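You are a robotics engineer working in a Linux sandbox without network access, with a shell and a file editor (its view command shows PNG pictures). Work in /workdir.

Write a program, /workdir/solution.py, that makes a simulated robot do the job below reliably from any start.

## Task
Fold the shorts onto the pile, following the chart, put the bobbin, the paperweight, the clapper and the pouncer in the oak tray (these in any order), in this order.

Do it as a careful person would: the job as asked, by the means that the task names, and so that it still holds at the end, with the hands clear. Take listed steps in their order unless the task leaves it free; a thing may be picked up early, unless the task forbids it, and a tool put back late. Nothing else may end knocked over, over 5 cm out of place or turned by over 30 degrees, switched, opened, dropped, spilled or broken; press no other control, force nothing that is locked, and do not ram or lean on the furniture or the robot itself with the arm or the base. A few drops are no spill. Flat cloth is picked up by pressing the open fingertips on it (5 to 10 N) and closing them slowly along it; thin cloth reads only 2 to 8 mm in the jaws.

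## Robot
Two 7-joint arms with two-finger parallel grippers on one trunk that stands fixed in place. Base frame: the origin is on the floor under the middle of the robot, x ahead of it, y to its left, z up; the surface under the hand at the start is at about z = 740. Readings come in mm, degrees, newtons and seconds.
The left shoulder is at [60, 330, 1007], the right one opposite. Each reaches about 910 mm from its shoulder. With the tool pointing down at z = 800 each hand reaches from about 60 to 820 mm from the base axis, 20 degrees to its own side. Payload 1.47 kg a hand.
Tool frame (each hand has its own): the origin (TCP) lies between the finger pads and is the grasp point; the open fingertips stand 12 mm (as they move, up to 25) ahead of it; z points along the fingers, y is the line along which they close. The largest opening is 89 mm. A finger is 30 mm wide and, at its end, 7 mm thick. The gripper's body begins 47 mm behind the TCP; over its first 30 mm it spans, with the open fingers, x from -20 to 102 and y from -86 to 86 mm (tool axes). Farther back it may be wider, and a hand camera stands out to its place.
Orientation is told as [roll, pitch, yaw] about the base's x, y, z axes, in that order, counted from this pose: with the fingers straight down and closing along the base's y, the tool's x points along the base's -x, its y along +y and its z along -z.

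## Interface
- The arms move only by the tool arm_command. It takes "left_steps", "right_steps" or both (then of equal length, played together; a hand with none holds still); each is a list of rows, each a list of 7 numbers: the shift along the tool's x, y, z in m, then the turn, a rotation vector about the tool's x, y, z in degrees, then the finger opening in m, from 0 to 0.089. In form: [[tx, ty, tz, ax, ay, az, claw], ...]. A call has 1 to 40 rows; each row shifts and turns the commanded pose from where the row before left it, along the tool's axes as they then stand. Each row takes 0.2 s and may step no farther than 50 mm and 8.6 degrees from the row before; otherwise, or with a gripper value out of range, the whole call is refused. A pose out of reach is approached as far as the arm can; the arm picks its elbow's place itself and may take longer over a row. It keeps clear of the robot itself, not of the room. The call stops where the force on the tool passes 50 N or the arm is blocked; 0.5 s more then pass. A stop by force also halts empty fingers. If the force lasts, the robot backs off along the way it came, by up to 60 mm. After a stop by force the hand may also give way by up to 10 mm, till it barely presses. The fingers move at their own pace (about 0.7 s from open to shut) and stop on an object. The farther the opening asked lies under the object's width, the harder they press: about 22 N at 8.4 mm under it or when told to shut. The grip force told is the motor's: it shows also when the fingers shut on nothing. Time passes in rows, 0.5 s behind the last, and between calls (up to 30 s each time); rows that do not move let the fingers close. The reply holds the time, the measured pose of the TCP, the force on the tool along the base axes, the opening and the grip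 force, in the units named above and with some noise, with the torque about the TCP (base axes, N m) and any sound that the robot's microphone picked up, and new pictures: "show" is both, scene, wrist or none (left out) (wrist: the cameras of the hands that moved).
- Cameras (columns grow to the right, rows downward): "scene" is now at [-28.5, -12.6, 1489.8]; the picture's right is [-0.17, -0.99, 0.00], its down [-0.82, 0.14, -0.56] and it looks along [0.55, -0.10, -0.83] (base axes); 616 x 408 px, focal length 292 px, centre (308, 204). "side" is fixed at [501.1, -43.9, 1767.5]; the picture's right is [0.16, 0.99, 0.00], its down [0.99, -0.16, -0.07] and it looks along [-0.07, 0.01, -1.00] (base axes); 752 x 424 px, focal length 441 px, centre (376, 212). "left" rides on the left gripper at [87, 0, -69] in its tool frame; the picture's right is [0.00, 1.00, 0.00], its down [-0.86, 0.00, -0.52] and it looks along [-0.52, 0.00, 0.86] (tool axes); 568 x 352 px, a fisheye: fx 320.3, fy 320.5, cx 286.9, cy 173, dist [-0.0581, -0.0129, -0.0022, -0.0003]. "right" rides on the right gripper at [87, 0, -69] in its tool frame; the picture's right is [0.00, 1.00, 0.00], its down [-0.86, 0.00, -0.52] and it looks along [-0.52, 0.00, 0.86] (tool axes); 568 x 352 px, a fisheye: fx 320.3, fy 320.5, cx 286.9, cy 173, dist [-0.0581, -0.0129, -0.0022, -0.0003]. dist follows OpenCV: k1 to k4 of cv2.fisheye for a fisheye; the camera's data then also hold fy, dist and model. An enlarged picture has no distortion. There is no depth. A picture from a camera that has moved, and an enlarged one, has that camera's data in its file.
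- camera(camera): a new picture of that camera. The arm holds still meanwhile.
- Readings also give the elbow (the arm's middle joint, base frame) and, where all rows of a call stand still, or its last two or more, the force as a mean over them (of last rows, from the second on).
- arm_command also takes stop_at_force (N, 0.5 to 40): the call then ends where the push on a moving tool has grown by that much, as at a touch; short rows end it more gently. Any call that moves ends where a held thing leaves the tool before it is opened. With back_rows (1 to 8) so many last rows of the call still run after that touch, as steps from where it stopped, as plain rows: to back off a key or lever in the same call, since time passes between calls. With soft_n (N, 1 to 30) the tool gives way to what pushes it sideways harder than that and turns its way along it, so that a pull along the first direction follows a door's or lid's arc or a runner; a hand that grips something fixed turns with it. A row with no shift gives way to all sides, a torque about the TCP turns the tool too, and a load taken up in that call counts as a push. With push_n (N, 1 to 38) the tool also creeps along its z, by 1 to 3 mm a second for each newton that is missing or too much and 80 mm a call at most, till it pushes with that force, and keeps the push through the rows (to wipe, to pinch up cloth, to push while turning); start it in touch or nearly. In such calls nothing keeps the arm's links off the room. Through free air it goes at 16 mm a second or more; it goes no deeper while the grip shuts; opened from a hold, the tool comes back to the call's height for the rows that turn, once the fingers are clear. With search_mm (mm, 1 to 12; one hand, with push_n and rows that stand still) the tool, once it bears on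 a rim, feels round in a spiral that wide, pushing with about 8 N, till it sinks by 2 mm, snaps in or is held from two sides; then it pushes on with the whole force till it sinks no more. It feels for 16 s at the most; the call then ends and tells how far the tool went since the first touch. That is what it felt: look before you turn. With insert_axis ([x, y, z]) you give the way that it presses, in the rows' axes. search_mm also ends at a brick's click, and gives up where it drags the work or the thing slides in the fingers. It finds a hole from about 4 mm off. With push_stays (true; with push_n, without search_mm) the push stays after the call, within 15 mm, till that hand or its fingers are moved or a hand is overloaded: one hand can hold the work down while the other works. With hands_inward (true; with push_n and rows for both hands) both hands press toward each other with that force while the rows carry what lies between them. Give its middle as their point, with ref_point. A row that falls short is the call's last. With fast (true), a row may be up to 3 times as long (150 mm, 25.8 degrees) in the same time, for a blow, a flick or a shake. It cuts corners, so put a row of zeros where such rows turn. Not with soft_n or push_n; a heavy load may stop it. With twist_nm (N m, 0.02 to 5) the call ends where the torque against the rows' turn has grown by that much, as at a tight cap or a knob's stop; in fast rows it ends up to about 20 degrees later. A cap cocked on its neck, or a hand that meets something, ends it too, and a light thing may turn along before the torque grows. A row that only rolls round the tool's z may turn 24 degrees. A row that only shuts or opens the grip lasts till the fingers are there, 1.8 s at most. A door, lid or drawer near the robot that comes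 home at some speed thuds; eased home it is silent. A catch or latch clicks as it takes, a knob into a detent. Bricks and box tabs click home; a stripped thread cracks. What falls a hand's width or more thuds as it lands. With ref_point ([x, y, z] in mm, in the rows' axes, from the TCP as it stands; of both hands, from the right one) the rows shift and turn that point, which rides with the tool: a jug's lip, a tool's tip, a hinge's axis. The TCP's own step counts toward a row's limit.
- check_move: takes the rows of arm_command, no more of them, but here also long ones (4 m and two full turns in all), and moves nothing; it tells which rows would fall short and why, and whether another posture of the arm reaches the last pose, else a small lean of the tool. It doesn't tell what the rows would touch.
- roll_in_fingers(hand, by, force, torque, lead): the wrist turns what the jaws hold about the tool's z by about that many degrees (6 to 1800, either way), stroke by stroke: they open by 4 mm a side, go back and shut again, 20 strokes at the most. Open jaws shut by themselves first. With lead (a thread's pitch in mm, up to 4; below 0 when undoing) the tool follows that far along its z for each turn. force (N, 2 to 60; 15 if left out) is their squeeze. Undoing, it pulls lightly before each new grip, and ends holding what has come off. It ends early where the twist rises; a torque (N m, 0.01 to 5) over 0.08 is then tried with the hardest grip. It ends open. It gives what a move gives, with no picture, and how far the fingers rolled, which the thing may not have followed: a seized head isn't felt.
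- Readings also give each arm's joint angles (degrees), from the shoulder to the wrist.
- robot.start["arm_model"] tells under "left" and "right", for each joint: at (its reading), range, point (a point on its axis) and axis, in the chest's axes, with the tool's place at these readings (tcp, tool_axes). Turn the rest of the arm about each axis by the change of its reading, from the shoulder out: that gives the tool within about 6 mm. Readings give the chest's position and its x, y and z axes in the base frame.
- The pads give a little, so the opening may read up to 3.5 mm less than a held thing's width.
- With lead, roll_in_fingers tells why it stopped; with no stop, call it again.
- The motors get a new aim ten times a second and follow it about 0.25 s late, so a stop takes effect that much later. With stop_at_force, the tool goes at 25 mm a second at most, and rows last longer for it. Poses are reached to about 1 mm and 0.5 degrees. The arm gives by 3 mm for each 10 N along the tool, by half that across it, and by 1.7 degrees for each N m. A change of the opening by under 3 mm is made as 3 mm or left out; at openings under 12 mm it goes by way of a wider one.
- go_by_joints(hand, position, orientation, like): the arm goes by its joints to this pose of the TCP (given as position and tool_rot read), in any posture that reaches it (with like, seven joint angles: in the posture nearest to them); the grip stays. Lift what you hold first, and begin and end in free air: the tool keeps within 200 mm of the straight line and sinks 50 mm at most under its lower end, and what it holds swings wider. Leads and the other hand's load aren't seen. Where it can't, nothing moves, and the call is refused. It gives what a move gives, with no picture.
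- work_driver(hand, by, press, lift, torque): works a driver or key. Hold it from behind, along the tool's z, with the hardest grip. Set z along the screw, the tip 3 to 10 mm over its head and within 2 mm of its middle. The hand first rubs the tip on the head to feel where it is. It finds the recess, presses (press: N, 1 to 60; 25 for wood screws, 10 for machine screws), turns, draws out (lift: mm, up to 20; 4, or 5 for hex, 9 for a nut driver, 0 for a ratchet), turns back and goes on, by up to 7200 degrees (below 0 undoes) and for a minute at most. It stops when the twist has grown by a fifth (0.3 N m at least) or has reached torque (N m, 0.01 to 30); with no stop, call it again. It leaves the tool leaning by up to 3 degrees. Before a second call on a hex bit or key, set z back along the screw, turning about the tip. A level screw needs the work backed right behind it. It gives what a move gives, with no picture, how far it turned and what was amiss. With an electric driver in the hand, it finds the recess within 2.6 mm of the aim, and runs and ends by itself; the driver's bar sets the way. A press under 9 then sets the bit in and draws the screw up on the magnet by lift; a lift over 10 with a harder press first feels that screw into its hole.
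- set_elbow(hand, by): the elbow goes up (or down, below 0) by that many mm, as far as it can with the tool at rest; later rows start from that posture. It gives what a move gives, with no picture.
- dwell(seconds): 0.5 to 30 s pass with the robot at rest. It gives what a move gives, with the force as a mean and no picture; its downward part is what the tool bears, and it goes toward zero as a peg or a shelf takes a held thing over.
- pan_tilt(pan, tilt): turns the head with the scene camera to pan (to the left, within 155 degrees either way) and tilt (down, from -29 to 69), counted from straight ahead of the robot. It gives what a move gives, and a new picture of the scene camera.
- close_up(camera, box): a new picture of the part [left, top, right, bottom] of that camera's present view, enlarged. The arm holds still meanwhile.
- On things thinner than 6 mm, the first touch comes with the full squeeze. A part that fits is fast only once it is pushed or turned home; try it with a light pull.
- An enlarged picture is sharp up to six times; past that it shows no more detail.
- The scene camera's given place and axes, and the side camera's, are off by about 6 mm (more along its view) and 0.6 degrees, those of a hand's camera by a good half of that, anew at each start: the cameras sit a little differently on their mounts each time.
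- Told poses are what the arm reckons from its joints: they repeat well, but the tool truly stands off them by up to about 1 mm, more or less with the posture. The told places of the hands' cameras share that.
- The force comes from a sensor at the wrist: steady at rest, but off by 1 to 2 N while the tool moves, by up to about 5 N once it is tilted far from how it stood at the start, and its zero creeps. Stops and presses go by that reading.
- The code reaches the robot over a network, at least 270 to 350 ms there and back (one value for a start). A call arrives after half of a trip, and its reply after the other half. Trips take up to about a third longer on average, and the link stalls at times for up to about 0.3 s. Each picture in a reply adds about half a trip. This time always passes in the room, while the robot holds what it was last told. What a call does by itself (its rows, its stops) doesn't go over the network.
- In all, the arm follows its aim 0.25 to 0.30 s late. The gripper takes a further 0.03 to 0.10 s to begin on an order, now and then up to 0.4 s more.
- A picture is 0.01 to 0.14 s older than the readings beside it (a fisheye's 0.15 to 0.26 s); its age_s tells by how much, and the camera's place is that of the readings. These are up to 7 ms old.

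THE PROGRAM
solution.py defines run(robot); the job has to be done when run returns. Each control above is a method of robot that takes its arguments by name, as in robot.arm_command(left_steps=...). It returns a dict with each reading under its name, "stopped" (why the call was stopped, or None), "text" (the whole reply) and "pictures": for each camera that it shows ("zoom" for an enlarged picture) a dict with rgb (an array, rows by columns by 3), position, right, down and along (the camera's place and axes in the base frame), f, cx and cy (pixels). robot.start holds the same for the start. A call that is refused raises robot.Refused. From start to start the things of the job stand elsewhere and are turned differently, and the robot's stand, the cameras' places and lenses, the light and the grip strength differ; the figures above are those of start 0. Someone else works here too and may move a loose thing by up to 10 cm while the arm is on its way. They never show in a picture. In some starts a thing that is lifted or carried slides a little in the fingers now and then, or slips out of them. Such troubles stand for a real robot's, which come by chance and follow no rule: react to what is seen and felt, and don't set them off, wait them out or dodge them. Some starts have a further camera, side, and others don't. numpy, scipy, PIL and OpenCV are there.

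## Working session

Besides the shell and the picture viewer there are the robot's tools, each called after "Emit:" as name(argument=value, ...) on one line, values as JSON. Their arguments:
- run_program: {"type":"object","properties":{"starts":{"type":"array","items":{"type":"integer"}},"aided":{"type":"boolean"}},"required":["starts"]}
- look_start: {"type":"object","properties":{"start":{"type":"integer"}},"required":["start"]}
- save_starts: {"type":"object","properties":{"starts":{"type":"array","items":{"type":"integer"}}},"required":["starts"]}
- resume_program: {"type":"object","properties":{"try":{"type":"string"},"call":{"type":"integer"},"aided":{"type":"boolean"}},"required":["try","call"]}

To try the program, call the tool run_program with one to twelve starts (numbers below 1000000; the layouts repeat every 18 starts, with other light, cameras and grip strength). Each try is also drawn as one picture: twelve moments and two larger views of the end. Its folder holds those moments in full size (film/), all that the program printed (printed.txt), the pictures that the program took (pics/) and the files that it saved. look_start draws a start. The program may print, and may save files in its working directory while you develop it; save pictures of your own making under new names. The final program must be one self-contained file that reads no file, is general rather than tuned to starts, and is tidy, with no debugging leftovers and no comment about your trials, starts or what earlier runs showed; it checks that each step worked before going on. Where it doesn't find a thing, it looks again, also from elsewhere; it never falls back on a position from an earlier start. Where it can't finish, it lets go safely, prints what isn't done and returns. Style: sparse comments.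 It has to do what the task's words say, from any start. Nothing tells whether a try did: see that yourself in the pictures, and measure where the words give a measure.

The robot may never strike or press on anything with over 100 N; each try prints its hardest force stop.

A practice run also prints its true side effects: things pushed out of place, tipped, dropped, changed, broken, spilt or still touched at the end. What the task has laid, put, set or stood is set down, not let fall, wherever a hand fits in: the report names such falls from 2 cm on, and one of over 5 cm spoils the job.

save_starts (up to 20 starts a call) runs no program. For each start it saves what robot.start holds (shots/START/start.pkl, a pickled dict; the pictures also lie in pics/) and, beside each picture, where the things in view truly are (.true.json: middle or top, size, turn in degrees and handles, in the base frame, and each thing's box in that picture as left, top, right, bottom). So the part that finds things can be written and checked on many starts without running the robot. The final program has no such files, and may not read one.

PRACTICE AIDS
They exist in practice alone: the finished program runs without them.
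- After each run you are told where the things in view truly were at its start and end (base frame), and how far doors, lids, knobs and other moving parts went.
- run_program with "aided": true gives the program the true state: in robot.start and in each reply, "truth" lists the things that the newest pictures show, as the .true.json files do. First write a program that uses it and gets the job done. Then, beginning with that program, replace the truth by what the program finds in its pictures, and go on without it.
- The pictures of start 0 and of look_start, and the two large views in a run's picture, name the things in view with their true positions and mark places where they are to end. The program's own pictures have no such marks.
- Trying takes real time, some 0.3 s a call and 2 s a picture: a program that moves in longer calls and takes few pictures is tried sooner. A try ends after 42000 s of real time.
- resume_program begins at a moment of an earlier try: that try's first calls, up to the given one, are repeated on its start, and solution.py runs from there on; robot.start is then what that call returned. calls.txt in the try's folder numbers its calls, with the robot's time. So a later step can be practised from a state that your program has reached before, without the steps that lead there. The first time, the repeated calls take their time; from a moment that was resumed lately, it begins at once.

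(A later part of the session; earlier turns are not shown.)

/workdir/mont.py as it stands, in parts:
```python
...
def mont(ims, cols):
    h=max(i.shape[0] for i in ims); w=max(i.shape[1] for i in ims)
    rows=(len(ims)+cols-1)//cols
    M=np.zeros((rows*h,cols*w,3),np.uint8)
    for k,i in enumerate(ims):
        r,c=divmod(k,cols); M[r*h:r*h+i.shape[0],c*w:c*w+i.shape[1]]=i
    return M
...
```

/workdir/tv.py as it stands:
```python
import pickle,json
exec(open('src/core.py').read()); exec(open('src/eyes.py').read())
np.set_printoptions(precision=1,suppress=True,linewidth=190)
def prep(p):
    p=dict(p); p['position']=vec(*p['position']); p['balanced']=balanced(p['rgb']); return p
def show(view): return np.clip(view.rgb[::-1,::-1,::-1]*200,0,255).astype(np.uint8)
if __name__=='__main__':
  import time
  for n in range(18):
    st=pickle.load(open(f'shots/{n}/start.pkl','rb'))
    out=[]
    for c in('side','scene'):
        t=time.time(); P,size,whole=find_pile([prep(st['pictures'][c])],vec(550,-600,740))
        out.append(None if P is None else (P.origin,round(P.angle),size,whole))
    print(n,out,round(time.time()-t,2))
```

```bash
cd /workdir; cat src/core.py src/eyes.py src/find.py
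```

```text
import contextlib

import numpy as np
import cv2
from scipy import ndimage
from scipy.spatial.transform import Rotation

TABLE = 740.0
HANDS = ('left', 'right')
SHOULDER = {'left': np.array([60.0, 330.0, 1007.0]), 'right': np.array([60.0, -330.0, 1007.0])}
SIDE = {'left': -1, 'right': 1}
UPPER_ARM, FOREARM, WRIST_REACH = 298.0, 351.0, 628.0
CAMERA_IN_TOOL = np.array([87.0, 0.0, -70.0])
OPEN = 89.0
UP = np.array([0.0, 0.0, 1.0])
FINGERS_DOWN = np.diag([-1.0, 1.0, -1.0])


class GiveUp(Exception):
    pass


def vec(*values):
    return np.array(values, float)


def heading(degrees):
    return vec(np.cos(np.radians(degrees)), np.sin(np.radians(degrees)), 0)


def bearing(v):
    return float(np.degrees(np.arctan2(v[1], v[0])))


def wrap(degrees, period=360.0):
    return (degrees + period / 2) % period - period / 2


def about(axis, degrees):
    return Rotation.from_rotvec(np.asarray(axis, float) * np.radians(degrees)).as_matrix()


def tool(yaw, pitch=0.0):
    """Fingers down; a positive pitch leans the wrist away from the camera's side."""
    return about(UP, yaw) @ FINGERS_DOWN @ about([0, 1, 0], pitch)


def yaw_of(R):
    return bearing(R[:, 1]) - 90


def wrist_roll(hand, p, R):
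    """About where the last joint stands at this pose; 0 with the camera away from the shoulder."""
    return SIDE[hand] * wrap(bearing(p - SHOULDER[hand]) - yaw_of(R) + 180)


def wrist(hand, p, R):
    """From the shoulder to the wrist's bend."""
    out = p - 240 * R[:, 2] - SHOULDER[hand]
    aside = out - (out @ R[:, 2]) * R[:, 2]
    return out - 80 * aside / np.linalg.norm(aside)


def posture(hand, p, R, elbow_out):
    """Rough joint angles for a pose, with the elbow up."""
    def apex(a, b, across):
        return np.degrees(np.arccos(np.clip((a * a + b * b - across * across) / (2 * a * b), -1, 1)))
    out = wrist(hand, p, R)
    far, azimuth = np.linalg.norm(out), bearing(p - SHOULDER[hand])
    lift = 80 - np.degrees(np.arcsin(out[2] / far)) - apex(far, UPPER_ARM, FOREARM)
    bend = 202 - apex(UPPER_ARM, FOREARM, far)
    lean = np.degrees(np.arcsin(R[:, 2] @ heading(azimuth)))
    inward = SIDE[hand] * azimuth
    # An elbow behind the left shoulder must not swing out into the room.
    twist = 0.7 * inward if hand == 'left' and lift < -15 else 0.0
    return [float(a) for a in (inward - twist - elbow_out / 2, lift, twist + elbow_out, bend, -elbow_out / 2,
                               180 - lift - bend - lean, wrist_roll(hand, p, R))]


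def nib(R):
    """From the TCP to where shut fingertips hold cloth."""
    return R @ vec(-np.clip(R[2, 0] * 30, -10, 10), 0, 22)


def held_at(point, R):
    return point - nib(R), R


def in_reach(hand, p, R):
    return np.linalg.norm(wrist(hand, p, R)) < WRIST_REACH


def drawn_in(hand, p, R):
    """The pose, moved toward the shoulder as far as the reach asks."""
    while not in_reach(hand, p, R):
        p = p - 5 * heading(bearing(p - SHOULDER[hand]))
    return p, R


def leaned(hand, point, R):
    """The pose that holds at this point, leaning toward the shoulder no more than the reach asks."""
    axis = heading(bearing(point - SHOULDER[hand]) - 90)
    poses = [held_at(point, about(axis, lean) @ R) for lean in range(0, 51)]
    return drawn_in(hand, *next((pose for pose in poses if in_reach(hand, *pose)), poses[-1]))


class Frame:
    """Axes on a level surface: u ahead, v to the left, h up."""

    def __init__(self, origin, angle):
        self.origin, self.angle = np.asarray(origin, float), angle
        self.u, self.v = heading(angle), heading(angle + 90)

    def at(self, u, v, h=0.0):
        return self.origin + u * self.u + v * self.v + h * UP

    def local(self, points):
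        d = np.asarray(points, float)[..., :2] - self.origin[:2]
        return np.stack([d @ self.u[:2], d @ self.v[:2]], -1)


class Arms:
    def __init__(self, robot):
        self.robot = robot
        self.now = robot.start
        self.claw = {hand: self.width(hand) for hand in HANDS}

    def pose(self, hand):
        turn = Rotation.from_euler('xyz', self.now[hand + '_tool_rot'], degrees=True)
        return vec(*self.now[hand + '_position']), turn.as_matrix() @ FINGERS_DOWN

    def width(self, hand):
        return self.now[hand + '_grip_width']

    def fell_short(self):
        return any('out of reach' in key for key in self.now)

    def play(self, poses, **options):
        """One call: for each hand a list of (position, axes, opening), one a row."""
        steps = {}
        for hand, way in poses.items():
            p, R = self.pose(hand)
            rows = steps[hand + '_steps'] = []
            for q, Q, claw in way:
                turn = Rotation.from_matrix(R.T @ Q).as_rotvec(degrees=True)
                rows.append([float(a) for a in (*(R.T @ (q - p) / 1000), *turn, min(claw, OPEN) / 1000)])
                p, R = q, Q
            self.claw[hand] = way[-1][2]
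        self.now = self.robot.arm_command(**steps, **options)
        return not self.now['stopped'] and not self.fell_short()

    def move(self, ways, step=45.0, turn=8.0, **options):
        """Through waypoints (position[, axes[, opening]]); None keeps a value. Hands go in step."""
        poses = {hand: [(*self.pose(hand), self.claw[hand])] for hand in ways}
        for points in zip(*ways.values()):
            legs, count = {}, 1
            for hand, point in zip(ways, points):
                p, R, claw = last = poses[hand][-1]
                q, Q, new_claw = (a if b is None else b for a, b in zip(last, (*point, None, None)))
                spin = Rotation.from_matrix(R.T @ Q).as_rotvec(degrees=True)
                count = max(count, int(np.linalg.norm(q - p) / step) + 1, int(np.linalg.norm(spin) / turn) + 1)
                legs[hand] = p, R, claw, q - p, spin, new_claw - claw
            for hand, (p, R, claw, shift, spin, opening) in legs.items():
                poses[hand] += [(p + f * shift, R @ about(spin, f), claw + f * opening)
                                for f in np.arange(1, count + 1) / count]
        total = len(next(iter(poses.values())))
        return all(self.play({hand: way[i:i + 40] for hand, way in poses.items()}, **options)
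                   for i in range(1, total, 40))

    def go(self, hand, *way, **options):
        return self.move({hand: way}, **options)

    def rise(self, hand, height, claw=None):
        """Up to this height over the table, if the hand is lower."""
        p, R = self.pose(hand)
        self.go(hand, (*drawn_in(hand, vec(*p[:2], max(p[2], TABLE + height)), R), claw))

    def travel(self, hand, p, R, claw=None):
        """Straight through free air, turning the way that keeps the last joint in its range."""
        start, S = self.pose(hand)
        wanted = -SIDE[hand] * (wrist_roll(hand, p, R) - self.now[hand + '_joint angles'][6]) \
            + wrap(bearing(p - SHOULDER[hand]) - bearing(start - SHOULDER[hand]))
        turn = wanted + wrap(yaw_of(R) - yaw_of(S) - wanted)
        lean = Rotation.from_matrix((about(UP, turn) @ S).T @ R).as_rotvec(degrees=True)
        way = [(start + f * (p - start), about(UP, f * turn) @ S @ about(lean, f), claw) for f in (1 / 3, 2 / 3, 1)]
        return self.go(hand, *way, turn=8.5)

    def swing(self, hand, p, R, claw=None, elbow_out=0.0):
        """By the joints, into the plain elbow-up posture."""
        if claw is not None and abs(claw - self.width(hand)) > 1:
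            self.play({hand: [(*self.pose(hand), claw)]})
        turn = Rotation.from_matrix(R @ FINGERS_DOWN).as_euler('xyz', degrees=True)
        for _ in range(3):
            try:
                self.now = self.robot.go_by_joints(hand=hand, position=p.tolist(), orientation=turn.tolist(),
                                                   like=posture(hand, p, R, elbow_out))
                if not self.now['stopped']:
                    return
            except self.robot.Refused:
                if self.travel(hand, p, R):
                    return
        raise GiveUp(f'the {hand} arm cannot get through')

    def park(self, hand):
        self.rise(hand, 160)
        self.swing(hand, SHOULDER[hand] + (380, 30 * SIDE[hand], 0), tool(180), OPEN)

    def holds(self, hand):
        return self.claw[hand] == 0 and self.width(hand) > 1.5

    def release(self):
        """Sets down whatever a hand holds and takes the hands clear."""
        for hand in HANDS:
            if self.holds(hand):
                self.go(hand, (vec(*self.pose(hand)[0][:2], TABLE + 26),), stop_at_force=4)
                self.play({hand: [(*self.pose(hand), max(self.width(hand) + 12, 40))] * 3})
            self.rise(hand, 160)

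def project(picture, points):
    """Pixel indices (column, row) of points in the base frame."""
    d = points - picture['position']
    x, y, z = (d @ np.asarray(picture[axis]) for axis in ('right', 'down', 'along'))
    r = np.hypot(x, y) + 1e-9
    a = np.arctan2(r, z)
    if picture.get('model') == 'fisheye':
        scale = a * (1 + sum(k * a ** (2 * i + 2) for i, k in enumerate(picture['dist']))) / r
    else:
        scale = 1 / np.maximum(z, 1e-3)
    scale = np.where(a < 1.15, scale, 1e3)
    return np.stack([picture['cx'] + picture['f'] * x * scale,
                     picture['cy'] + picture.get('fy', picture['f']) * y * scale], -1) - 0.5


def cube(half, step, axes=3):
    r = np.arange(-half, half + step / 2, step)
    return np.stack(np.meshgrid(*[r] * axes), -1).reshape(-1, axes)


def mount_error(picture, p, R):
    """How far a hand's camera sits off its told place (tool axes), from the outline of the open fingers."""
    inner, outer = OPEN / 2, OPEN / 2 + 7
    edges = (((15, inner + 1, 12), (15, outer - 1, 12), 4), ((12, inner, 12), (-12, inner, 12), 8),
             ((-15, inner, 9), (-15, inner, -13), 6), ((15, outer, 9), (15, outer, 1), 4))
    marks = np.array([np.array([q, q + np.subtract(b, a) / 100, (0, inner + 3.5, -2)]) * (1, side, 1)
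                      for side in (1, -1) for a, b, n in edges for q in np.linspace(a, b, n)]) @ R.T + p
    on, beside, inside = np.moveaxis(project(picture, marks), 1, 0)
    normal = (beside - on)[:, ::-1] * (1, -1)
    normal *= (np.sign(((on - inside) * normal).sum(1)) / np.linalg.norm(normal, axis=1))[:, None]
    light = ndimage.gaussian_filter(np.log(picture['rgb'].max(2) + 12.0), 0.7)
    best = np.zeros(3)
    for half, step, span in ((12, 1.2, 2.5), (1.5, 0.25, 1.0)):
        shifts = best + cube(half, step)
        pixels = project(picture, marks[:, 0] - (shifts @ R.T)[:, None])
        out, within = (ndimage.map_coordinates(light, (pixels + s * normal).T[::-1], order=1, mode='nearest')
                       for s in (span, -span))
        contrast = np.clip(out - within, -0.3, 0.7).mean(0)
        best = shifts[contrast.argmax()]
    return best - (-1.0, 0.0, 2.8), contrast.max()


def balanced(rgb):
    """Colours as shares of the table's white."""
    rgb = cv2.GaussianBlur(rgb.astype(np.float32), (0, 0), 0.6) + 4
    pixels = rgb[::3, ::3].reshape(-1, 3)
    pixels = pixels[pixels.min(1) > 0.72 * pixels.max(1)]
    low, high = np.percentile(pixels.sum(1), (60, 92))
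    return rgb / np.median(pixels[(pixels.sum(1) >= low) & (pixels.sum(1) <= high)], 0)


class TopView:
    """Pictures laid onto a level plane round frame's origin; a pixel is a millimetre, rows go along u."""

    def __init__(self, pictures, frame, half, height):
        self.frame, self.half = frame, half
        r = np.arange(-half, half + 1.0)
        self.points = points = frame.at(r[:, None, None], r[None, :, None], height)
        self.rgb = np.ones((*points.shape[:2], 3), np.float32)
        best = np.zeros(points.shape[:2])
        for picture in pictures:
            rows, columns = picture['rgb'].shape[:2]
            x, y = np.moveaxis(project(picture, points).astype(np.float32), -1, 0)
            clear = (x > 1) & (x < columns - 2) & (y > 1) & (y < rows - 2)
            if picture.get('model') == 'fisheye':
                aside = np.abs(x - picture['cx'])
                clear &= (y < 208) | ((aside < 88) & (y < 325))
                clear &= np.hypot(aside, y - picture['cy']) < 290
            ray = picture['position'] - points
            steep = np.where(clear, ray[..., 2] / np.linalg.norm(ray, axis=-1), 0)
            better = steep > best
            self.rgb[better] = cv2.remap(picture['balanced'], x, y, cv2.INTER_LINEAR)[better]
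            best = np.maximum(best, steep)
        self.seen = best > 0
        self.light = self.rgb.mean(-1)
        self.warm = np.log(self.rgb[..., 0] / self.rgb[..., 2])
        self.red = np.log(self.rgb[..., 0] / self.rgb[..., 1])

    def blobs(self, mask, least, clean=3):
        """Connected parts, the largest first, each as its points in the frame and those of them at the view's rim."""
        mask = cv2.morphologyEx((mask & self.seen).astype(np.uint8), cv2.MORPH_OPEN, np.ones((clean, clean), np.uint8))
        rim = ~ndimage.binary_erosion(self.seen, iterations=3)
        found = []
        for contour in cv2.findContours(mask, cv2.RETR_EXTERNAL, cv2.CHAIN_APPROX_SIMPLE)[0]:
            if cv2.contourArea(contour) >= least:
                part = cv2.drawContours(np.zeros_like(mask), [contour], -1, 1, -1) > 0
                found.append([np.argwhere(m) - float(self.half) for m in (part, part & rim)])
        return sorted(found, key=lambda blob: -len(blob[0]))

    def in_base(self, points):
        return self.frame.at(points[..., :1], points[..., 1:])


def box(points):
    """Middle, angle (within 45 degrees of the first axis) and size of the tightest rectangle."""
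    hull = cv2.convexHull(points[:, :2].astype(np.float32))
    middle, _, angle = cv2.minAreaRect(hull)
    angle = wrap(angle, 90)
    return vec(*middle), angle, np.ptp(Frame((0, 0, 0), angle).local(hull[:, 0]), axis=0)


def corner(points, way):
    """The corner of an outline that lies farthest along way, a pair of signs."""
    reach = points @ way
    near = points[reach > reach.max() - 14]
    return np.percentile(near * way, 97, axis=0) * way


class Eyes:
    def __init__(self, arms):
        self.arms = arms
        self.errors = {hand: [] for hand in HANDS}

    def take(self, camera):
        picture = dict(self.arms.robot.camera(camera=camera)['pictures'][camera])
        picture['position'] = vec(*picture['position'])
        picture['balanced'] = balanced(picture['rgb'])
        if camera in HANDS:
            p, R = self.arms.pose(camera)
            errors = self.errors[camera]
            if len(errors) < 3 and self.arms.width(camera) > OPEN - 1:
                error, contrast = mount_error(picture, p, R)
                if contrast > 0.35:
                    errors.append(error)
            if errors:
                picture['position'] += R @ np.median(errors, 0)
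        return picture

    def look(self, hand, target, height=330):
        """A picture from about straight above the target."""
        out = target - SHOULDER[hand]
        pitch = np.clip((np.hypot(*out[:2]) - 250) / 9, 5, 22)
        R = tool(bearing(out) + 180, pitch)
        p = target + height * (UP + np.tan(np.radians(19 - pitch)) * heading(bearing(out))) - R @ CAMERA_IN_TOOL
        self.arms.swing(hand, *drawn_in(hand, p, R), OPEN)
        return self.take(hand)


def ramp(x, low, high):
    return np.clip((x - low) / (high - low), 0, 1)


def disc(radius):
    return cv2.getStructuringElement(cv2.MORPH_ELLIPSE, (2 * radius + 1,) * 2)


def box_gap(points, half):
    """How far points lie outside a rectangle round the origin; below 0 inside it."""
    d = np.abs(points) - half
    return np.linalg.norm(np.maximum(d, 0), axis=-1) + np.minimum(d.max(-1), 0)


class Kind:
    """A thing's plan (length by width), the level at which its outline is judged, and its colour."""

    def __init__(self, length, width, level, colour, rounded=0):
        self.half, self.level, self.colour, self.rounded = vec(length, width) / 2, level, colour, rounded
        self.round = rounded == length / 2

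    def gap(self, points):
        return box_gap(points, self.half - self.rounded) - self.rounded

    def grid(self, margin=0):
        r = np.arange(-int(np.hypot(*self.half) + margin), int(np.hypot(*self.half) + margin) + 1.0)
        return np.stack(np.meshgrid(r, r, indexing='ij'), -1)

    def rim(self, frame):
        points = self.grid()
        points = points[np.abs(self.gap(points) + 0.5) < 0.7][::3]
        return frame.at(points[:, :1], points[:, 1:])


def pale_wood(view):
    return ramp(view.warm, 0.14, 0.28) * ramp(view.red, 0.28, 0.22) * ramp(view.light, 0.25, 0.45)


def brass(view):
    yellow = view.warm - 2 * view.red
    gold = ramp(yellow, 0.25, 0.5)
    glare = ramp(view.light + 2 * yellow, 1.2, 1.35) * cv2.dilate(gold, disc(17))
    return np.maximum(gold, glare)


def dark_wood(view):
    return ramp(ndimage.uniform_filter(view.red - 0.47 * view.warm, 3), 0.0, 0.03) * ramp(view.red, 0.02, 0.08)


def cream(view):
    return ramp(view.warm, 0.03, 0.08) * ramp(view.warm, 0.45, 0.3) * ramp(view.light, 0.35, 0.55)


def cream_round_a_hole(view):
    hole = view.light < 0.55 * cv2.morphologyEx(view.light, cv2.MORPH_CLOSE, disc(7))
    return np.maximum(cream(view), hole) * cv2.dilate(hole.astype(np.uint8), disc(13))


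def cream_or_dark_wood(view):
    return np.maximum(cream(view), dark_wood(view))


def any_wood(view):
    return ramp(view.warm, 0.1, 0.4)


TRAY = 'oak tray'
KINDS = {'clapper': Kind(118, 38, 27, pale_wood, 18), 'paperweight': Kind(42, 42, 12, brass, 21),
         'pouncer': Kind(48, 36, 20, dark_wood, 2), 'bobbin': Kind(34, 34, 40, cream_round_a_hole, 17),
         TRAY: Kind(190, 150, 24, any_wood, 6)}
TIPPED = {'pouncer': Kind(38, 38, 28, cream_or_dark_wood, 19), 'bobbin': Kind(38, 38, 24, cream, 19)}


def locate(pictures, kind, near, half, others=()):
    """The score and frame (u along its length) of the best match round near, apart from others (kind, frame)."""
    view = TopView(pictures, Frame(vec(*near[:2], TABLE), 0), half, kind.level)
    colour = kind.colour(view) * view.seen
    for other, frame in others:
        colour *= other.gap(frame.local(view.points)) > 3
    signed = ((2 * colour - 1) * view.seen).astype(np.float32)
    grid = kind.grid(14)

    def match(angle):
        gap = kind.gap(Frame((0, 0, 0), angle).local(grid))
        inside, ring = ramp(gap, 1, -5) * ramp(gap, -30, -20), ramp(gap, -1, 7) * ramp(gap, 14, 10)
        kernel = (inside / inside.sum() - ring / ring.sum()) / 2
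        scores = cv2.filter2D(signed, -1, kernel.astype(np.float32), borderType=cv2.BORDER_CONSTANT)
        return scores.max(), angle, np.unravel_index(scores.argmax(), scores.shape)
    score, angle, peak = max(map(match, [0] if kind.round else range(0, 180, 10)))
    if not kind.round:
        score, angle, peak = max(map(match, angle + np.arange(-6, 7, 1.5)))
    frame = Frame(view.in_base(vec(*peak) - half), angle)
    if not kind.round:
        points = frame.local(view.points[colour > 0.5])
        ends = points[(np.abs(points) < kind.half * (1, 0.5) + (14, 0)).all(1), 0]
        if len(ends) and abs(np.ptp(ends) - 2 * kind.half[0] - 5) < 12:
            frame = Frame(frame.at((ends.min() + ends.max()) / 2, 0), angle)
    return float(score), frame
```

```bash
cd /workdir; cat src/cloth.py; cat mk.sh
```

```text
CREASE = 163.0  # from the hems to the second fold
FLARE = 16.0    # how far the hems are drawn outward as they go up
BITE = 45.0     # how much of the folded edge is taken up to carry the shorts
PILE_HEIGHT = 31.0
PILE_HALF = vec(110, 121)
HANG, DRAG, TILT = 190.0, 80.0, 38.0


def blue_outline(pictures, frame, level=8):
    """The shorts' points in the frame and those where the view cuts them off."""
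    view = TopView(pictures, frame, 520, level)
    return next(iter(view.blobs(view.warm < -0.27, 8000)), (None, None))


def without_shadow(view, points):
    """Those of a blob's points that have the shade of its bulk."""
    index = tuple((points + view.half).astype(int).T)
    light, warm = view.light[index], ndimage.uniform_filter(view.warm, 5)[index]
    mask = np.zeros_like(view.seen)
    mask[index] = (light < 1.22 * np.median(light)) & (warm < np.median(warm) + 0.1)
    return next((part for part, _ in view.blobs(mask, 0.7 * len(points), clean=9)), points)


def grey_pile(pictures, near):
    """The pile's frame (u toward its waistband, origin on its top) and whether all of it is in view."""
    view = TopView(pictures, Frame(vec(*near[:2], TABLE), 0), 420, 25)
    grey = (view.light < 0.66) & (np.abs(view.warm) < 0.25)
    for points, cut in view.blobs(grey, 20000, clean=15):
        points = without_shadow(view, points)
        middle, angle, size = box(points)
        if size.min() < 150 or size.max() > 330 or len(points) < 0.65 * size.prod():
            continue
        # The corner on the waistband's right is the empty one; that side is thin and shows short.
        turn = min(angle + np.arange(4) * 90, key=lambda a: (Frame(middle, a).local(points) @ (1, -1)).max())
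        frame = Frame(view.in_base(middle) + PILE_HEIGHT * UP, wrap(turn))
        return Frame(frame.at(0, -3), frame.angle + 1.5), not len(cut) and size.min() > 195
    return None, False


def right_hem_corner(points):
    """Where a square corner with the same cloth round it would lie; the leg may have swung."""
    tip = points[(points @ (-1, -0.75)).argmax()]
    return points[np.linalg.norm(points - tip, axis=1) < 50].mean(0) - (24, 19)


def near_edge(points, v):
    gap = np.abs(points[:, 1] - v)
    return points[gap < gap.min() + 15, 0].min()


def slant(points):
    """How far an outline's near edge is turned in its frame."""
    across = points[:, 1].mean() + np.arange(-70, 61, 10)
    slope = np.polyfit(across, [near_edge(points, v) for v in across], 1)[0]
    return -np.clip(np.degrees(np.arctan(slope)), -10, 10)


def swing_of_waist(points):
    """How far to the left of its place on the pile the waistband's outer corner lies."""
    return corner(points, (1, 1))[1] - (PILE_HALF[1] - 5)


def misfit(points):
    """How far the edges of an outline in the pile's frame lie from the pile's."""
    return np.abs(np.array([points.min(0), points.max(0)]) - (-PILE_HALF, PILE_HALF)).max()


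def missize(points):
    return np.abs(np.ptp(points, axis=0) - 2 * PILE_HALF).max()


def touch_height(R, opening):
    """The TCP's height when the fingertips meet the table."""
    return TABLE - R[2, 2] * (26.5 - 14 * (opening / OPEN) ** 3) + abs(R[2, 0]) * 15


class Folder:
    """Folds the shorts. Their frame has its origin between the hems and u toward the waistband."""

    def __init__(self, arms, eyes):
        self.arms, self.eyes = arms, eyes
        self.frame = self.pile = self.hem = self.waist = self.length = None
        self.reached = True

    def outline(self, frame, targets, level=8):
        """The shorts' points in the frame; looks on where their outline runs out of the view."""
        pictures = [self.eyes.look('right', frame.at(*target)) for target in targets]
        elsewhere = [vec(x, y, TABLE) for y in (-200, -450, 0) for x in (400, 620)]
        for _ in range(6):
            points, cut = blue_outline(pictures, frame, level)
            if points is not None and not len(cut):
                break
            target = elsewhere.pop(0) if points is None else frame.at(*cut[len(cut) // 2])
            pictures.append(self.eyes.look('right', target))
        if points is None:
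            raise GiveUp('the shorts are not in sight')
        return points

    def find_pile(self):
        pile = self.pile or grey_pile([self.eyes.take('scene')], vec(550, -600))[0]
        pictures = []
        for elsewhere in (vec(x, y, TABLE) for y in (-600, -420, -750) for x in (480, 680)):
            target = pile.origin if pile else elsewhere
            pictures.append(self.eyes.look('right', target, 360 + 20 * len(pictures)))
            pile, whole = grey_pile(pictures, target)
            if whole:
                self.pile = pile
                return
        raise GiveUp('the pile is not in sight')

    def measure(self):
        rough = Frame(vec(330, -220, TABLE), 0)
        points = blue_outline([self.eyes.take('scene')], rough)[0]
        if points is not None:
            rough = Frame(rough.at(points[:, 0].min(), (points[:, 1].min() + points[:, 1].max()) / 2), 0)
        points = self.outline(rough, [(280, 0), (70, 0)])
        hem_l, hem_r, waist_l, waist_r = (corner(points, way) for way in ((-1, 1), (-1, -1), (1, 1), (1, -1)))
        self.frame = Frame(rough.at(*(hem_l + hem_r) / 2), bearing(hem_l - hem_r + waist_l - waist_r) - 90)
        self.hem, self.waist, self.length = (np.linalg.norm(d) / 2 for d in (
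            hem_l - hem_r, waist_l - waist_r, waist_l + waist_r - hem_l - hem_r))
        return self.frame.local(rough.at(points[:, :1], points[:, 1:]))

    def pinch(self, grips, opening, toe=0.0, floor=0.0):
        """grips: hand -> (place of the inner finger, way to the cloth's edge, axes). Gives the points held, if any."""
        arms, ways = self.arms, {}
        for hand, (point, outward, R) in grips.items():
            R = about(np.cross(UP, outward), toe) @ R
            p = point + outward * opening / 2 - nib(R)
            p[2] = touch_height(R, opening) + np.sin(np.radians(toe)) * opening / 2 + floor
            ways[hand] = [(p + 45 * UP, R, opening), (p + 14 * UP,), (p + 4 * UP,), (p + UP,)]
        self.reached = arms.move(ways)
        if self.reached:
            # The inner finger stays put while the outer one scoops the edge in.
            widths = [opening, *np.linspace(opening, 14, int(opening / 8) + 1), 0, 0]
            arms.play({hand: [(arms.pose(hand)[0] - outward * (opening - w) / 2, arms.pose(hand)[1], w) for w in widths]
                       for hand, (_, outward, _) in grips.items()}, push_n=6)
            if all(map(arms.holds, grips)):
                return {hand: arms.pose(hand)[0] + nib(arms.pose(hand)[1]) for hand in grips}
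        self.let_go({hand: outward for hand, (_, outward, _) in grips.items()})
        return None

    def let_go(self, outward):
        ways = {}
        for hand, out in outward.items():
            p = self.arms.pose(hand)[0]
            ways[hand] = [(p + 2 * UP, None, 40), (p + 5 * UP,), (p + 8 * UP,),
                          (p + 18 * UP + 4 * out,), (p + 45 * UP + 8 * out,)]
        self.arms.move(ways)

    def slide_leg(self, hem_corner, shift):
        arms, R = self.arms, tool(self.frame.angle + 90)
        p = hem_corner + 50 * self.frame.u + 65 * self.frame.v
        p[2] = touch_height(R, 56)
        arms.swing('right', p + 130 * UP, R, 56)
        arms.go('right', (p + 27 * UP,), (p + 7 * UP,), (p + UP,))
        arms.play({'right': [(*arms.pose('right'), 56)] * 2}, push_n=3)
        p = arms.pose('right')[0] + shift
        arms.go('right', (p,), (p + 10 * UP,), (p + 55 * UP,), (p + 120 * UP,), step=28)

    def leg_on_leg(self, hem_corner, waist_corner):
        arms, F = self.arms, self.frame
        farthest = hem_corner + 20 * F.u + 30 * UP
        pitch = next((a for a in range(30) if in_reach('left', farthest, tool(F.angle + 155, a))), 30)
        L = tool(F.angle + 155, pitch)
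        R = tool(min(F.angle - 15, bearing(waist_corner - SHOULDER['right']) - 12), -10)
        arms.swing('right', waist_corner - 40 * F.u + 10 * F.v + 125 * UP, R, elbow_out=55)
        arms.swing('left', hem_corner + 35 * F.u + 190 * F.v + 130 * UP, L)
        arms.go('left', (hem_corner + 25 * F.u + 70 * F.v + 90 * UP,))
        held = self.pinch({'left': (hem_corner + 26 * F.u + 22 * F.v, L[:, 1], L),
                           'right': (waist_corner - 18 * F.u + 22 * F.v, -F.v, R)}, 46)
        if held:
            a, b = self.hem - 22, self.waist - 22
            first = max(-b + 13, F.local(held['left'])[1] + 10)
            # Across, height, yaw, pitch and roll of the hand at the hem; across and height of the one at the waist.
            left = [(first, a - b + 17, 160, 0.9 * pitch, 8), (max(-22, first + 15), a - 18, 172, 0.6 * pitch, 28),
                    (max(32, first + 45), a - 16, 185, 0.5 * pitch, 30), (b, a - b + 17, 195, 10, 15),
                    (a - 16, 40, 200, 10, 3), (a + 15, 15, 200, 10, 0)]
            right = [(-b + 10, 18), (-22, b - 17), (30, b - 17), (b - 12, 30), (b - 4, 21), (b - 2, 17)]
            self.fold({'left': [held_at(held['left'] + 25 * UP, L)]
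                       + [held_at(F.at(14, v, h), about(F.u, -roll) @ tool(F.angle + yaw, lean))
                          for v, h, yaw, lean, roll in left],
                       'right': [held_at(held['right'] + 6 * UP, R)]
                       + [held_at(F.at(self.length - 15, v, h), R) for v, h in right]}, 35)
            self.let_go({'left': F.v, 'right': F.v})
        arms.move({'left': [(arms.pose('left')[0] + 15 * F.u + 10 * F.v + 65 * UP,)],
                   'right': [(arms.pose('right')[0] - 90 * F.u - 40 * F.v + 70 * UP,)]})
        arms.swing('left', F.at(130, self.hem + 160, 170), tool(F.angle - 90))

    def fold(self, ways, step):
        """Takes both hands along a fold's arc. Where cloth gets away early, they go back to where they began."""
        arms = self.arms
        begun = {hand: arms.pose(hand) for hand in ways}
        if arms.move(ways, step=step):
            return True
        count = len(ways['left'])
        at = min(range(count), key=lambda i: np.linalg.norm(ways['left'][i][0] - arms.pose('left')[0]))
        if at >= count // 2:
            arms.move({hand: way[at:] for hand, way in ways.items()}, step=step)
            return True
        arms.move({hand: ways[hand][at::-1] + [(p + 5 * UP, R)] for hand, (p, R) in begun.items()}, step=step)
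        return False

    def hems_up(self, points):
        arms, F = self.arms, self.frame
        axes = {'left': tool(F.angle - 90), 'right': tool(F.angle + 90)}
        outer = corner(points, (-1, 1))[1]
        arms.swing('left', F.at(60, outer + 15, 150), axes['left'], 62)
        arms.swing('right', F.at(20, 30, 140), axes['right'], 62)
        grips = {hand: (F.at(max(near_edge(points, v) + 43, 45), v), -F.u, axes[hand])
                 for hand, v in (('left', outer - 40), ('right', outer - 189))}
        held = self.pinch(grips, 62, toe=4)
        if held:
            end = 2 * CREASE - 28

            def over(hand, u, h):
                return leaned(hand, F.at(u, F.local(held[hand])[1] + FLARE * ramp(u, 90, end - 40), h), axes[hand])

            def ways(*path):
                return {hand: [(*over(hand, u, h), claw) for u, h, claw in path] for hand in held}
            if self.fold(ways((50, 18, 0), (90, 62, 0), (CREASE - 7, CREASE - 37, 0), (CREASE + 25, CREASE - 35, 0),
                              (end - 47, 72, 0), (end - 14, 42, 0), (end, 34, 0)), 30):
                arms.move(ways((end, 35, 44), (end + 1, 37, 44), (end + 4, 38, 44), (end + 25, 42, 44),
                               (end + 40, 55, 44), (end + 40, 95, 44), (end, 150, 44)))
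            else:
                self.let_go({'left': -F.u, 'right': -F.u})
        arms.rise('right', 160)
        arms.park('left')

    def onto_pile(self, F, points, turn_over):
        """Lifts the folded shorts by the fold and lays them out on the pile, far end first."""
        # The narrow waist end swings to the right as it hangs; the way of laying makes up for that.
        arms, P = self.arms, Frame(self.pile.at(-79, 7), self.pile.angle + 2)
        v = points[:, 1].mean() - 3 * (1 if turn_over else -1)
        grip = F.at(near_edge(points, v) + BITE + 5, v)
        yaw, end_yaw = F.angle + 0.75 * slant(points) + (270 if turn_over else 90), P.angle + 90
        R = tool(yaw)
        arms.swing('right', grip - (BITE + 25) / 2 * F.u + 130 * UP, R)
        held = self.pinch({'right': (grip, -F.u, R)}, BITE + 25, floor=F.origin[2] - TABLE)
        if not held:
            arms.rise('right', 160)
            return False
        point = held['right']

        def over(ahead, h, tilt):
            return leaned('right', P.at(ahead, 0, h), about(P.v, -tilt) @ tool(end_yaw))
        run = HANG + DRAG
        way = [leaned('right', point + ahead * F.u + vec(-near, 0, h), R)
               for ahead, h, near in ((5, 25, 0), (30, 100, 5), (45, HANG - 10, 20), (30, HANG + 55, 45))]
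        start = over(run, HANG + 45, 0)
        if turn_over:
            halfway = (point + start[0]) / 2 * (0.9, 1, 0) + (TABLE + HANG + 75) * UP
            way.append(leaned('right', halfway, tool((yaw + end_yaw) / 2)))
        laying = [over(run, HANG - 5, 0), over(run - 45, HANG - 30, TILT / 4), over(run / 2, HANG / 2, 0.7 * TILT),
                  over(35, 36, TILT), over(0, 20, TILT)]
        if not (arms.go('right', *way, start, step=30, turn=7) and arms.go('right', *laying, step=30)):
            arms.release()
            return False
        p, R = arms.pose('right')
        p = p + 8 * UP
        arms.go('right', (p, None, 34), (p + UP,), (p + 2 * UP,), (p + 4 * UP - 12 * P.u,), (p + 12 * UP - 35 * P.u,),
                (p + 40 * UP - 55 * P.u,), (p + 110 * UP - 55 * P.u,))
        return True

    def pat_down(self, laid):
        """Flattens the hump that the grip has left by the fold."""
        arms, P = self.arms, self.pile
        poses = [leaned('right', P.at(laid[:, 0].min() + 42, laid[:, 1].max() - v, 60), tool(P.angle + 180))
                 for v in (70, 120, 165)]
        arms.swing('right', poses[0][0] + 60 * UP, poses[0][1], 30)
        for p, R in poses:
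            arms.go('right', (p, R))
            arms.go('right', (p - 62 * UP,), stop_at_force=6)
            arms.go('right', (p,))
        arms.rise('right', 160)

    def stroke(self, u, v, shift):
        """Slides the cloth at this place on the pile to the left, under the fingertips. It lags behind them."""
        arms, P = self.arms, self.pile
        p, R = leaned('right', P.at(u, v, 50), tool(P.angle + 180))
        arms.swing('right', *drawn_in('right', p + 60 * UP, R), 20)
        arms.go('right', (p - 10 * UP, R))
        arms.go('right', (p - 52 * UP,), stop_at_force=4)
        p = arms.pose('right')[0] + (1.1 * shift + 8 * np.sign(shift)) * P.v
        arms.go('right', (p,), step=6)
        arms.go('right', (p + 10 * UP,), (p + 60 * UP,))
        arms.rise('right', 160)

    def square_up(self, laid):
        """Strokes the waistband end and the legs' edge to their places. Gives the shorts' points."""
        for _ in range(2):
            if not -14 < swing_of_waist(laid) < 17:
                self.stroke(*corner(laid, (1, 1)) - (28, 55), -swing_of_waist(laid))
                laid = self.outline(self.pile, [(0, 0)])
        edge = laid[:, 1].min()
        if np.ptp(laid[:, 1]) < 2 * PILE_HALF[1] - 15 and edge > 8 - PILE_HALF[1]:
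            self.stroke(15, laid[np.abs(laid[:, 0] - 15) < 15, 1].min() + 26, -PILE_HALF[1] - edge)
        return laid

    def fold_leg(self):
        points, F = self.measure(), self.frame
        nearer = deeper = 0
        for _ in range(7):
            u, v = right_hem_corner(points)
            hem_corner, waist_corner = F.at(u, v), F.at(*corner(points, (1, -1)))
            # The left hand has to reach the right hem, so that leg is first slid inward.
            short = np.interp(hem_corner[0], (250, 300, 350), (-305, -360, -376)) + nearer - hem_corner[1]
            if short > 16 or v < 40 - self.hem:
                inward = max(short, 30, 100 - self.hem - v)
                self.slide_leg(hem_corner, inward * F.v + np.interp(hem_corner[0], (250, 350), (22, 12)) * F.u)
                points = self.outline(F, [(280, -30), (60, -10)])
                continue
            self.leg_on_leg(hem_corner + deeper * F.v, waist_corner + deeper * F.v)
            points = self.outline(F, [(270, 110), (80, 120)])
            if points[:, 1].min() > -40:
                return points
            if self.reached:
                deeper = min(deeper + 5, 10)
            else:
                nearer += 30
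        raise GiveUp('one leg does not lie on the other')

    def fold_hems(self, points):
        for _ in range(3):
            self.hems_up(points)
            points = self.outline(self.frame, [(240, 115)], 15)
            if points[:, 0].min() > CREASE - 45:
                return points
        raise GiveUp('the hems are not folded up')

    def stack(self, points):
        """Gives the shorts' points on the pile."""
        source, turn_over = self.frame, True
        for _ in range(4):
            if turn_over:
                self.find_pile()
            if not self.onto_pile(source, points, turn_over):
                points = self.outline(source, [points.mean(0)], 15)
                continue
            laid = self.outline(self.pile, [(0, 0)])
            if missize(laid) > 45:
                raise GiveUp('the shorts came undone on the way to the pile')
            if misfit(laid) < 25 or not turn_over:
                return laid
            source, points, turn_over = self.pile, laid, False
        raise GiveUp('the folded shorts cannot be lifted')

    def fold_onto_pile(self):
        self.find_pile()
        self.pat_down(self.square_up(self.stack(self.fold_hems(self.fold_leg()))))
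        laid = self.outline(self.pile, [(0, 0)])
        off = max(misfit(laid), missize(laid), abs(swing_of_waist(laid)))
        if off > 25:
            print(f'Not done neatly: the folded shorts are {off:.0f} mm off the edges or the size of the pile.')
#!/bin/bash
# mk.sh [dev [variants file]]
cd /workdir; cat src/core.py src/eyes.py src/find.py src/cloth.py src/things.py > final.py
if [ "$1" = dev ]; then cat final.py src/dev.py src/wrap.py $2 > solution.py; else cp final.py solution.py; fi
```

```bash
cd /workdir; ls runs/035_start550 runs/035_start550/pics | head -150; cat runs/035_start550/printed.txt; cat ufin.py
```

```text
runs/035_start550:
calls.txt
film
film.png
pics
printed.txt
solution.py

runs/035_start550/pics:
000_left.json
000_left.png
000_right.json
000_right.png
000_scene.json
000_scene.png
000_side.json
000_side.png
004_scene.json
004_scene.png
006_right.json
006_right.png
009_right.json
009_right.png
010_scene.json
010_scene.png
012_right.json
012_right.png
015_right.json
015_right.png
017_right.json
017_right.png
020_right.json
020_right.png
022_right.json
022_right.png
033_right.json
033_right.png
035_right.json
035_right.png
038_right.json
038_right.png
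055_right.json
055_right.png
057_right.json
057_right.png
077_right.json
077_right.png
080_right.json
080_right.png
082_right.json
082_right.png
094_right.json
094_right.png
096_right.json
096_right.png
114_right.json
114_right.png
117_right.json
117_right.png
121_left.json
121_left.png
124_left.json
124_left.png
126_left.json
126_left.png
129_left.json
129_left.png
132_left.json
132_left.png
134_left.json
134_left.png
148_left.json
148_left.png
151_left.json
151_left.png
153_left.json
153_left.png
164_left.json
164_left.png
168_left.json
168_left.png
171_left.json
171_left.png
173_left.json
173_left.png
175_left.json
175_left.png
177_left.json
177_left.png
181_left.json
181_left.png
183_left.json
183_left.png
185_left.json
185_left.png
187_left.json
187_left.png
191_left.json
191_left.png
198_left.json
198_left.png
200_left.json
200_left.png
203_left.json
203_left.png
205_left.json
205_left.png
208_left.json
208_left.png
210_left.json
210_left.png
212_left.json
212_left.png
214_left.json
214_left.png
218_left.json
218_left.png
232_left.json
232_left.png
235_left.json
235_left.png
237_left.json
237_left.png
254_left.json
254_left.png
258_left.json
258_left.png
260_left.json
260_left.png
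277_left.json
277_left.png
280_left.json
280_left.png
282_left.json
282_left.png
299_left.json
299_left.png
302_left.json
302_left.png
305_left.json
305_left.png
317_left.json
317_left.png
321_left.json
321_left.png
323_left.json
323_left.png
326_left.json
326_left.png
329_left.json
Stopped, because the paperweight cannot be brought into the tray. Not done: putting the paperweight in the tray.
import sys,glob,json,pickle,os
import numpy as np, cv2
from PIL import Image
from final import *
from ov import mont
run=sys.argv[1]
def pile_truth(l):
    for d in sorted(glob.glob('runs/0*_start*'))[::-1]:
        if int(d.split('start')[-1])%18==l:
            for f in sorted(glob.glob(d+'/v*_right.pkl'))[:1]:
                T=sorted([t for t in pickle.load(open(f,'rb')).get('truth',[]) if 'grey' in t['name']],key=lambda t:-t['centre'][2])
                if T: return T[0]
CT=np.array([[0,1,0],[-0.8551,0,-0.5184],[-0.5184,0,0.8551]])
def load(f):
    p=json.load(open(f)); p['rgb']=np.array(Image.open(f[:-4]+'png').convert('RGB')); p['position']=np.array(p['position']); p['balanced']=balanced(p['rgb'])
    R=np.array([p['right'],p['down'],p['along']]).T@CT
    return p,p['position']-R@vec(87,0,-69),R
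ims=[]
for n in sys.argv[2:] or sorted((d.split('start')[-1] for d in glob.glob(f'runs/{run}_start*')),key=int):
    d=f'runs/{run}_start{n}'; fs=sorted(glob.glob(d+'/pics/*_right.json'))[1:]
    errs=[e for e,c in (mount_error(*load(f)) for f in fs[:3]) if c>0.35]
    T=pile_truth(int(n)%18); U=Frame(vec(*T['centre'][:2],740),T['yaw']+90)
    ps=[]; last=None
    for f in fs[::-1]:
        k=int(os.path.basename(f)[:3])
        if last is not None and last-k>3: break
        last=k; p,_,R=load(f); p['position']+=R@np.median(errs,0); ps.append(p)
    v=TopView(ps,U,160,42)
    im=np.clip(v.rgb[::-1,::-1,::-1]**0.75*300,0,255).astype(np.uint8).copy()
    cv2.rectangle(im,(160-121,160-110),(160+121,160+110),(0,0,255),1)
    cv2.putText(im,f"{n} L{int(n)%18}",(3,14),0,0.5,(0,0,200),1); ims.append(im)
    pts=blue_outline(ps,U,38)[0]
    print(n,'edges',pts.min(0)+PILE_HALF,pts.max(0)-PILE_HALF,'size',np.ptp(pts,axis=0),np.ptp(pts,axis=0)-(219,242),'box',box(pts)[2].round(),round(box(pts)[1],1), T['centre'],T['yaw'])
cv2.imwrite('view/s.png',mont(ims,4))
```

View /workdir/runs/035_start550/film.png

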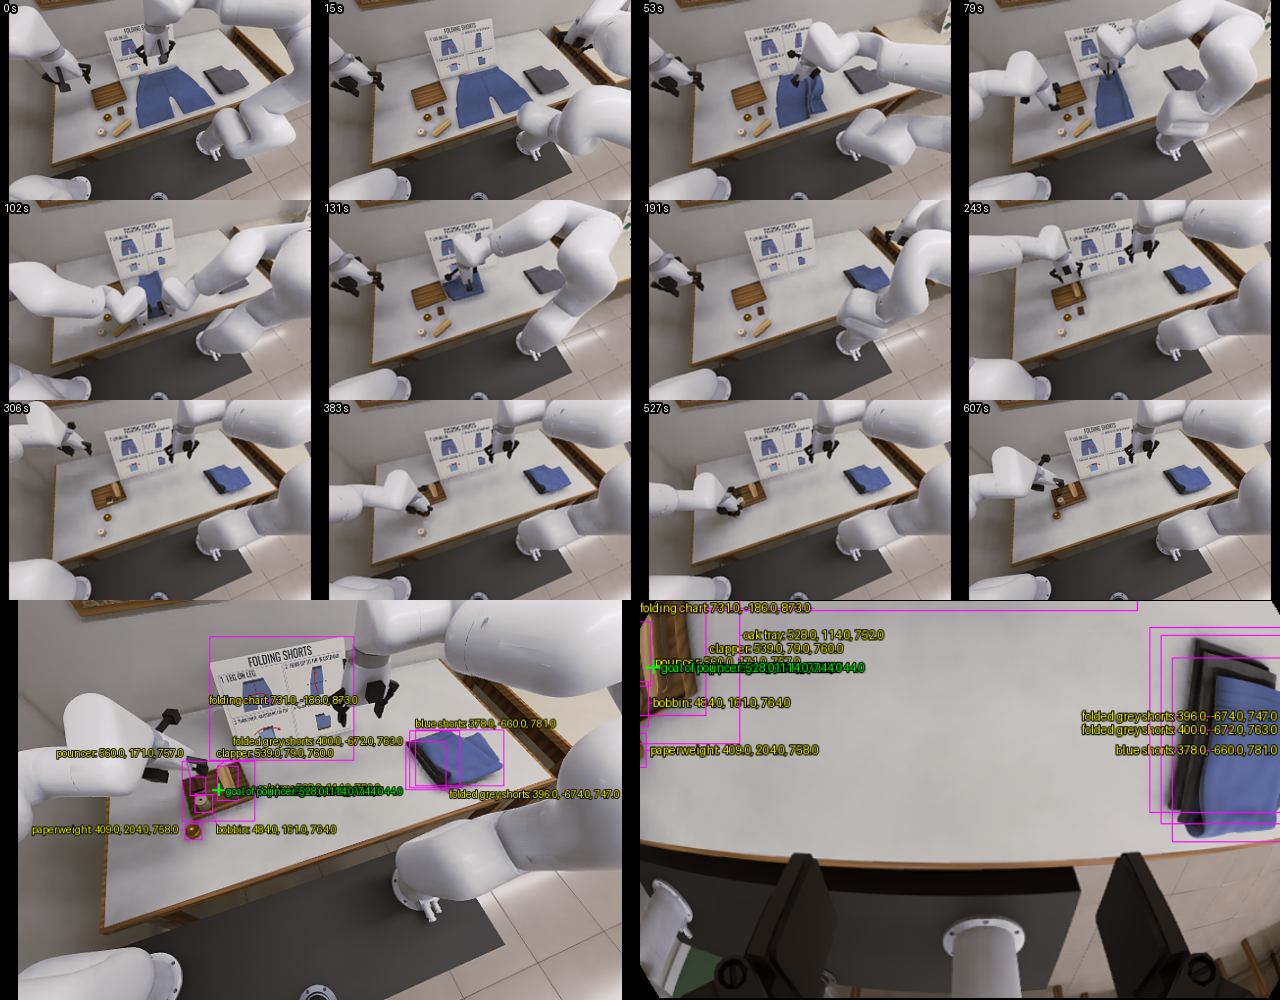

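```bash
cd /workdir; sed -n 118,260p runs/035_start550/calls.txt | cut -c1-200; python3 ufin.py 035
```

```text
118 244.9 s camera
119 248.5 s arm_command
120 250.3 s go_by_joints
121 250.6 s camera
122 252.3 s arm_command
123 252.6 s camera
124 254.1 s arm_command
125 256.7 s arm_command
126 258.7 s arm_command
127 260.1 s arm_command
128 262.2 s arm_command
129 263.4 s arm_command
130 265.1 s arm_command
131 266.8 s arm_command
132 268.4 s go_by_joints
133 268.7 s camera
134 270.9 s arm_command
135 272.0 s go_by_joints
136 272.3 s camera
137 275.4 s arm_command
138 277.1 s go_by_joints
139 277.4 s camera
140 280.2 s go_by_joints
141 280.5 s camera
142 282.4 s go_by_joints
143 282.6 s camera
144 284.7 s go_by_joints
145 285.0 s camera
146 291.0 s arm_command
147 292.8 s go_by_joints
148 293.1 s camera
149 295.7 s go_by_joints
150 296.0 s camera
151 297.8 s go_by_joints
152 298.1 s camera
153 300.3 s go_by_joints
154 300.6 s camera
155 306.5 s arm_command
156 308.4 s go_by_joints
157 308.7 s camera
158 310.6 s arm_command
159 312.2 s arm_command
160 314.6 s arm_command
161 316.0 s arm_command
162 317.2 s arm_command
163 318.3 s go_by_joints
164 318.6 s camera
165 321.2 s go_by_joints
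166 321.5 s camera
167 323.4 s go_by_joints
168 323.6 s camera
169 325.7 s go_by_joints
170 326.0 s camera
171 330.5 s arm_command
172 332.2 s go_by_joints
173 332.5 s camera
174 335.4 s go_by_joints
175 335.7 s camera
176 337.5 s go_by_joints
177 337.8 s camera
178 339.8 s go_by_joints
179 340.1 s camera
180 345.2 s arm_command
181 347.1 s go_by_joints
182 347.4 s camera
183 349.4 s arm_command
184 350.4 s arm_command
185 352.7 s arm_command
186 354.8 s arm_command
187 356.2 s arm_command
188 357.6 s arm_command
189 358.9 s arm_command
190 361.7 s arm_command
191 363.7 s arm_command
192 364.7 s arm_command
193 366.1 s arm_command
194 367.8 s go_by_joints
195 368.1 s camera
196 372.2 s arm_command
197 373.8 s go_by_joints
198 374.1 s camera
199 375.5 s arm_command
200 375.8 s camera
201 377.1 s arm_command
202 379.7 s arm_command
203 381.7 s arm_command
204 383.3 s arm_command
205 385.5 s arm_command
206 386.8 s arm_command
207 388.2 s arm_command
208 389.4 s arm_command
209 391.4 s arm_command
210 392.8 s arm_command
211 395.5 s arm_command
212 397.5 s arm_command
213 398.7 s arm_command
214 400.1 s arm_command
215 401.5 s go_by_joints
216 401.8 s camera
217 404.4 s arm_command
218 405.8 s go_by_joints
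219 406.1 s camera
220 407.6 s arm_command
221 407.9 s camera
222 409.6 s arm_command
223 412.2 s arm_command
224 414.2 s arm_command
225 415.7 s arm_command
226 417.7 s arm_command
227 419.1 s arm_command
228 420.7 s arm_command
229 421.9 s arm_command
230 423.9 s arm_command
231 425.3 s arm_command
232 428.1 s arm_command
233 429.9 s arm_command
234 431.1 s arm_command
235 432.6 s arm_command
236 434.1 s go_by_joints
237 434.4 s camera
238 437.4 s arm_command
239 438.8 s go_by_joints
240 439.1 s camera
241 440.6 s arm_command
242 440.9 s camera
243 442.7 s arm_command
244 445.3 s arm_command
245 447.3 s arm_command
246 448.7 s arm_command
247 450.7 s arm_command
248 452.1 s arm_command
249 453.6 s arm_command
250 454.8 s arm_command
251 456.8 s arm_command
252 458.2 s arm_command
253 460.8 s arm_command
254 463.0 s arm_command
255 464.4 s arm_command
256 465.8 s arm_command
257 467.3 s go_by_joints
258 467.6 s camera
259 471.2 s arm_command
260 472.8 s go_by_joints
540 edges [-2.  9.] [ 1. -1.] size [223. 232.] [  4. -10.] box [223. 230.] 1.7 [497.0, -600.0, 763.0] -100.0
541 edges [-11. -13.] [-10.  -9.] size [221. 246.] [2. 4.] box [217. 248.] -3.2 [472.0, -652.0, 763.0] -73.0
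544 edges [ 0. 20.] [ 4. -8.] size [224. 214.] [  5. -28.] box [219. 213.] -3.3 [706.0, -669.0, 763.0] -120.0
546 edges [-13.   1.] [-2. -3.] size [231. 238.] [12. -4.] box [229. 223.] 4.8 [490.0, -506.0, 763.0] -81.0
548 edges [-7.  2.] [-14.  -7.] size [213. 233.] [-6. -9.] box [213. 233.] -0.4 [569.0, -623.0, 763.0] -88.0
550 edges [-9. -1.] [-14.  -3.] size [215. 240.] [-4. -2.] box [214. 238.] -2.2 [400.0, -672.0, 763.0] -87.0
551 edges [-3. 12.] [7. 1.] size [230. 231.] [ 11. -11.] box [227. 230.] 3.2 [545.0, -664.0, 763.0] -92.0
552 edges [1. 2.] [ 5. -5.] size [224. 235.] [ 5. -7.] box [222. 233.] -2.0 [568.0, -551.0, 763.0] -105.0
553 edges [-2.  4.] [8. 4.] size [230. 242.] [11.  0.] box [227. 238.] 3.4 [456.0, -561.0, 763.0] -86.0
554 edges [1. 4.] [ 1. -1.] size [220. 237.] [ 1. -5.] box [220. 235.] 1.7 [614.0, -658.0, 763.0] -83.0
556 edges [-3.  8.] [ 9. -3.] size [232. 231.] [ 13. -11.] box [227. 230.] 3.3 [535.0, -631.0, 763.0] -88.0
557 edges [ 4. 13.] [16. -4.] size [232. 225.] [ 13. -17.] box [230. 224.] 3.3 [705.0, -643.0, 763.0] -88.0
```

```bash
cd /workdir; cat mont.py; ls runs/035_start550/pics/*_left.png | wc -l; python3 - <<'E'
import glob,cv2,os,numpy as np
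from ov import mont
fs=sorted(glob.glob('runs/035_start550/pics/*_left.png'))[1:]
ims=[]
for f in fs:
    im=cv2.imread(f); im=cv2.resize(im,None,fx=0.56,fy=0.56,interpolation=cv2.INTER_AREA); cv2.putText(im,os.path.basename(f)[:3],(3,14),0,0.5,(0,0,255),1); ims.append(im)
cv2.imwrite('view/a.png',mont(ims[:24],4)); cv2.imwrite('view/b.png',mont(ims[24:],4))
E
```

```text
import pickle, numpy as np, cv2, sys
def mont(ims, cols):
    h=max(i.shape[0] for i in ims); w=max(i.shape[1] for i in ims)
    rows=(len(ims)+cols-1)//cols
    M=np.zeros((rows*h,cols*w,3),np.uint8)
    for k,i in enumerate(ims):
        r,c=divmod(k,cols); M[r*h:r*h+i.shape[0],c*w:c*w+i.shape[1]]=i
    return M
if __name__=='__main__':
  for cam in ['scene','side']:
    for part in range(3):
        ims=[]
        for n in range(part*6,part*6+6):
            s=pickle.load(open(f'shots/{n}/start.pkl','rb'))
            if cam not in s['pictures']: print(n,'no',cam); continue
            im=np.ascontiguousarray(s['pictures'][cam]['rgb'][:,:,::-1])
            cv2.putText(im,str(n),(5,20),0,0.7,(0,255,255),2)
            ims.append(im)
        cv2.imwrite(f'view/{cam}{part}.png',mont(ims,3 if cam=='scene' else 2))
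55
```

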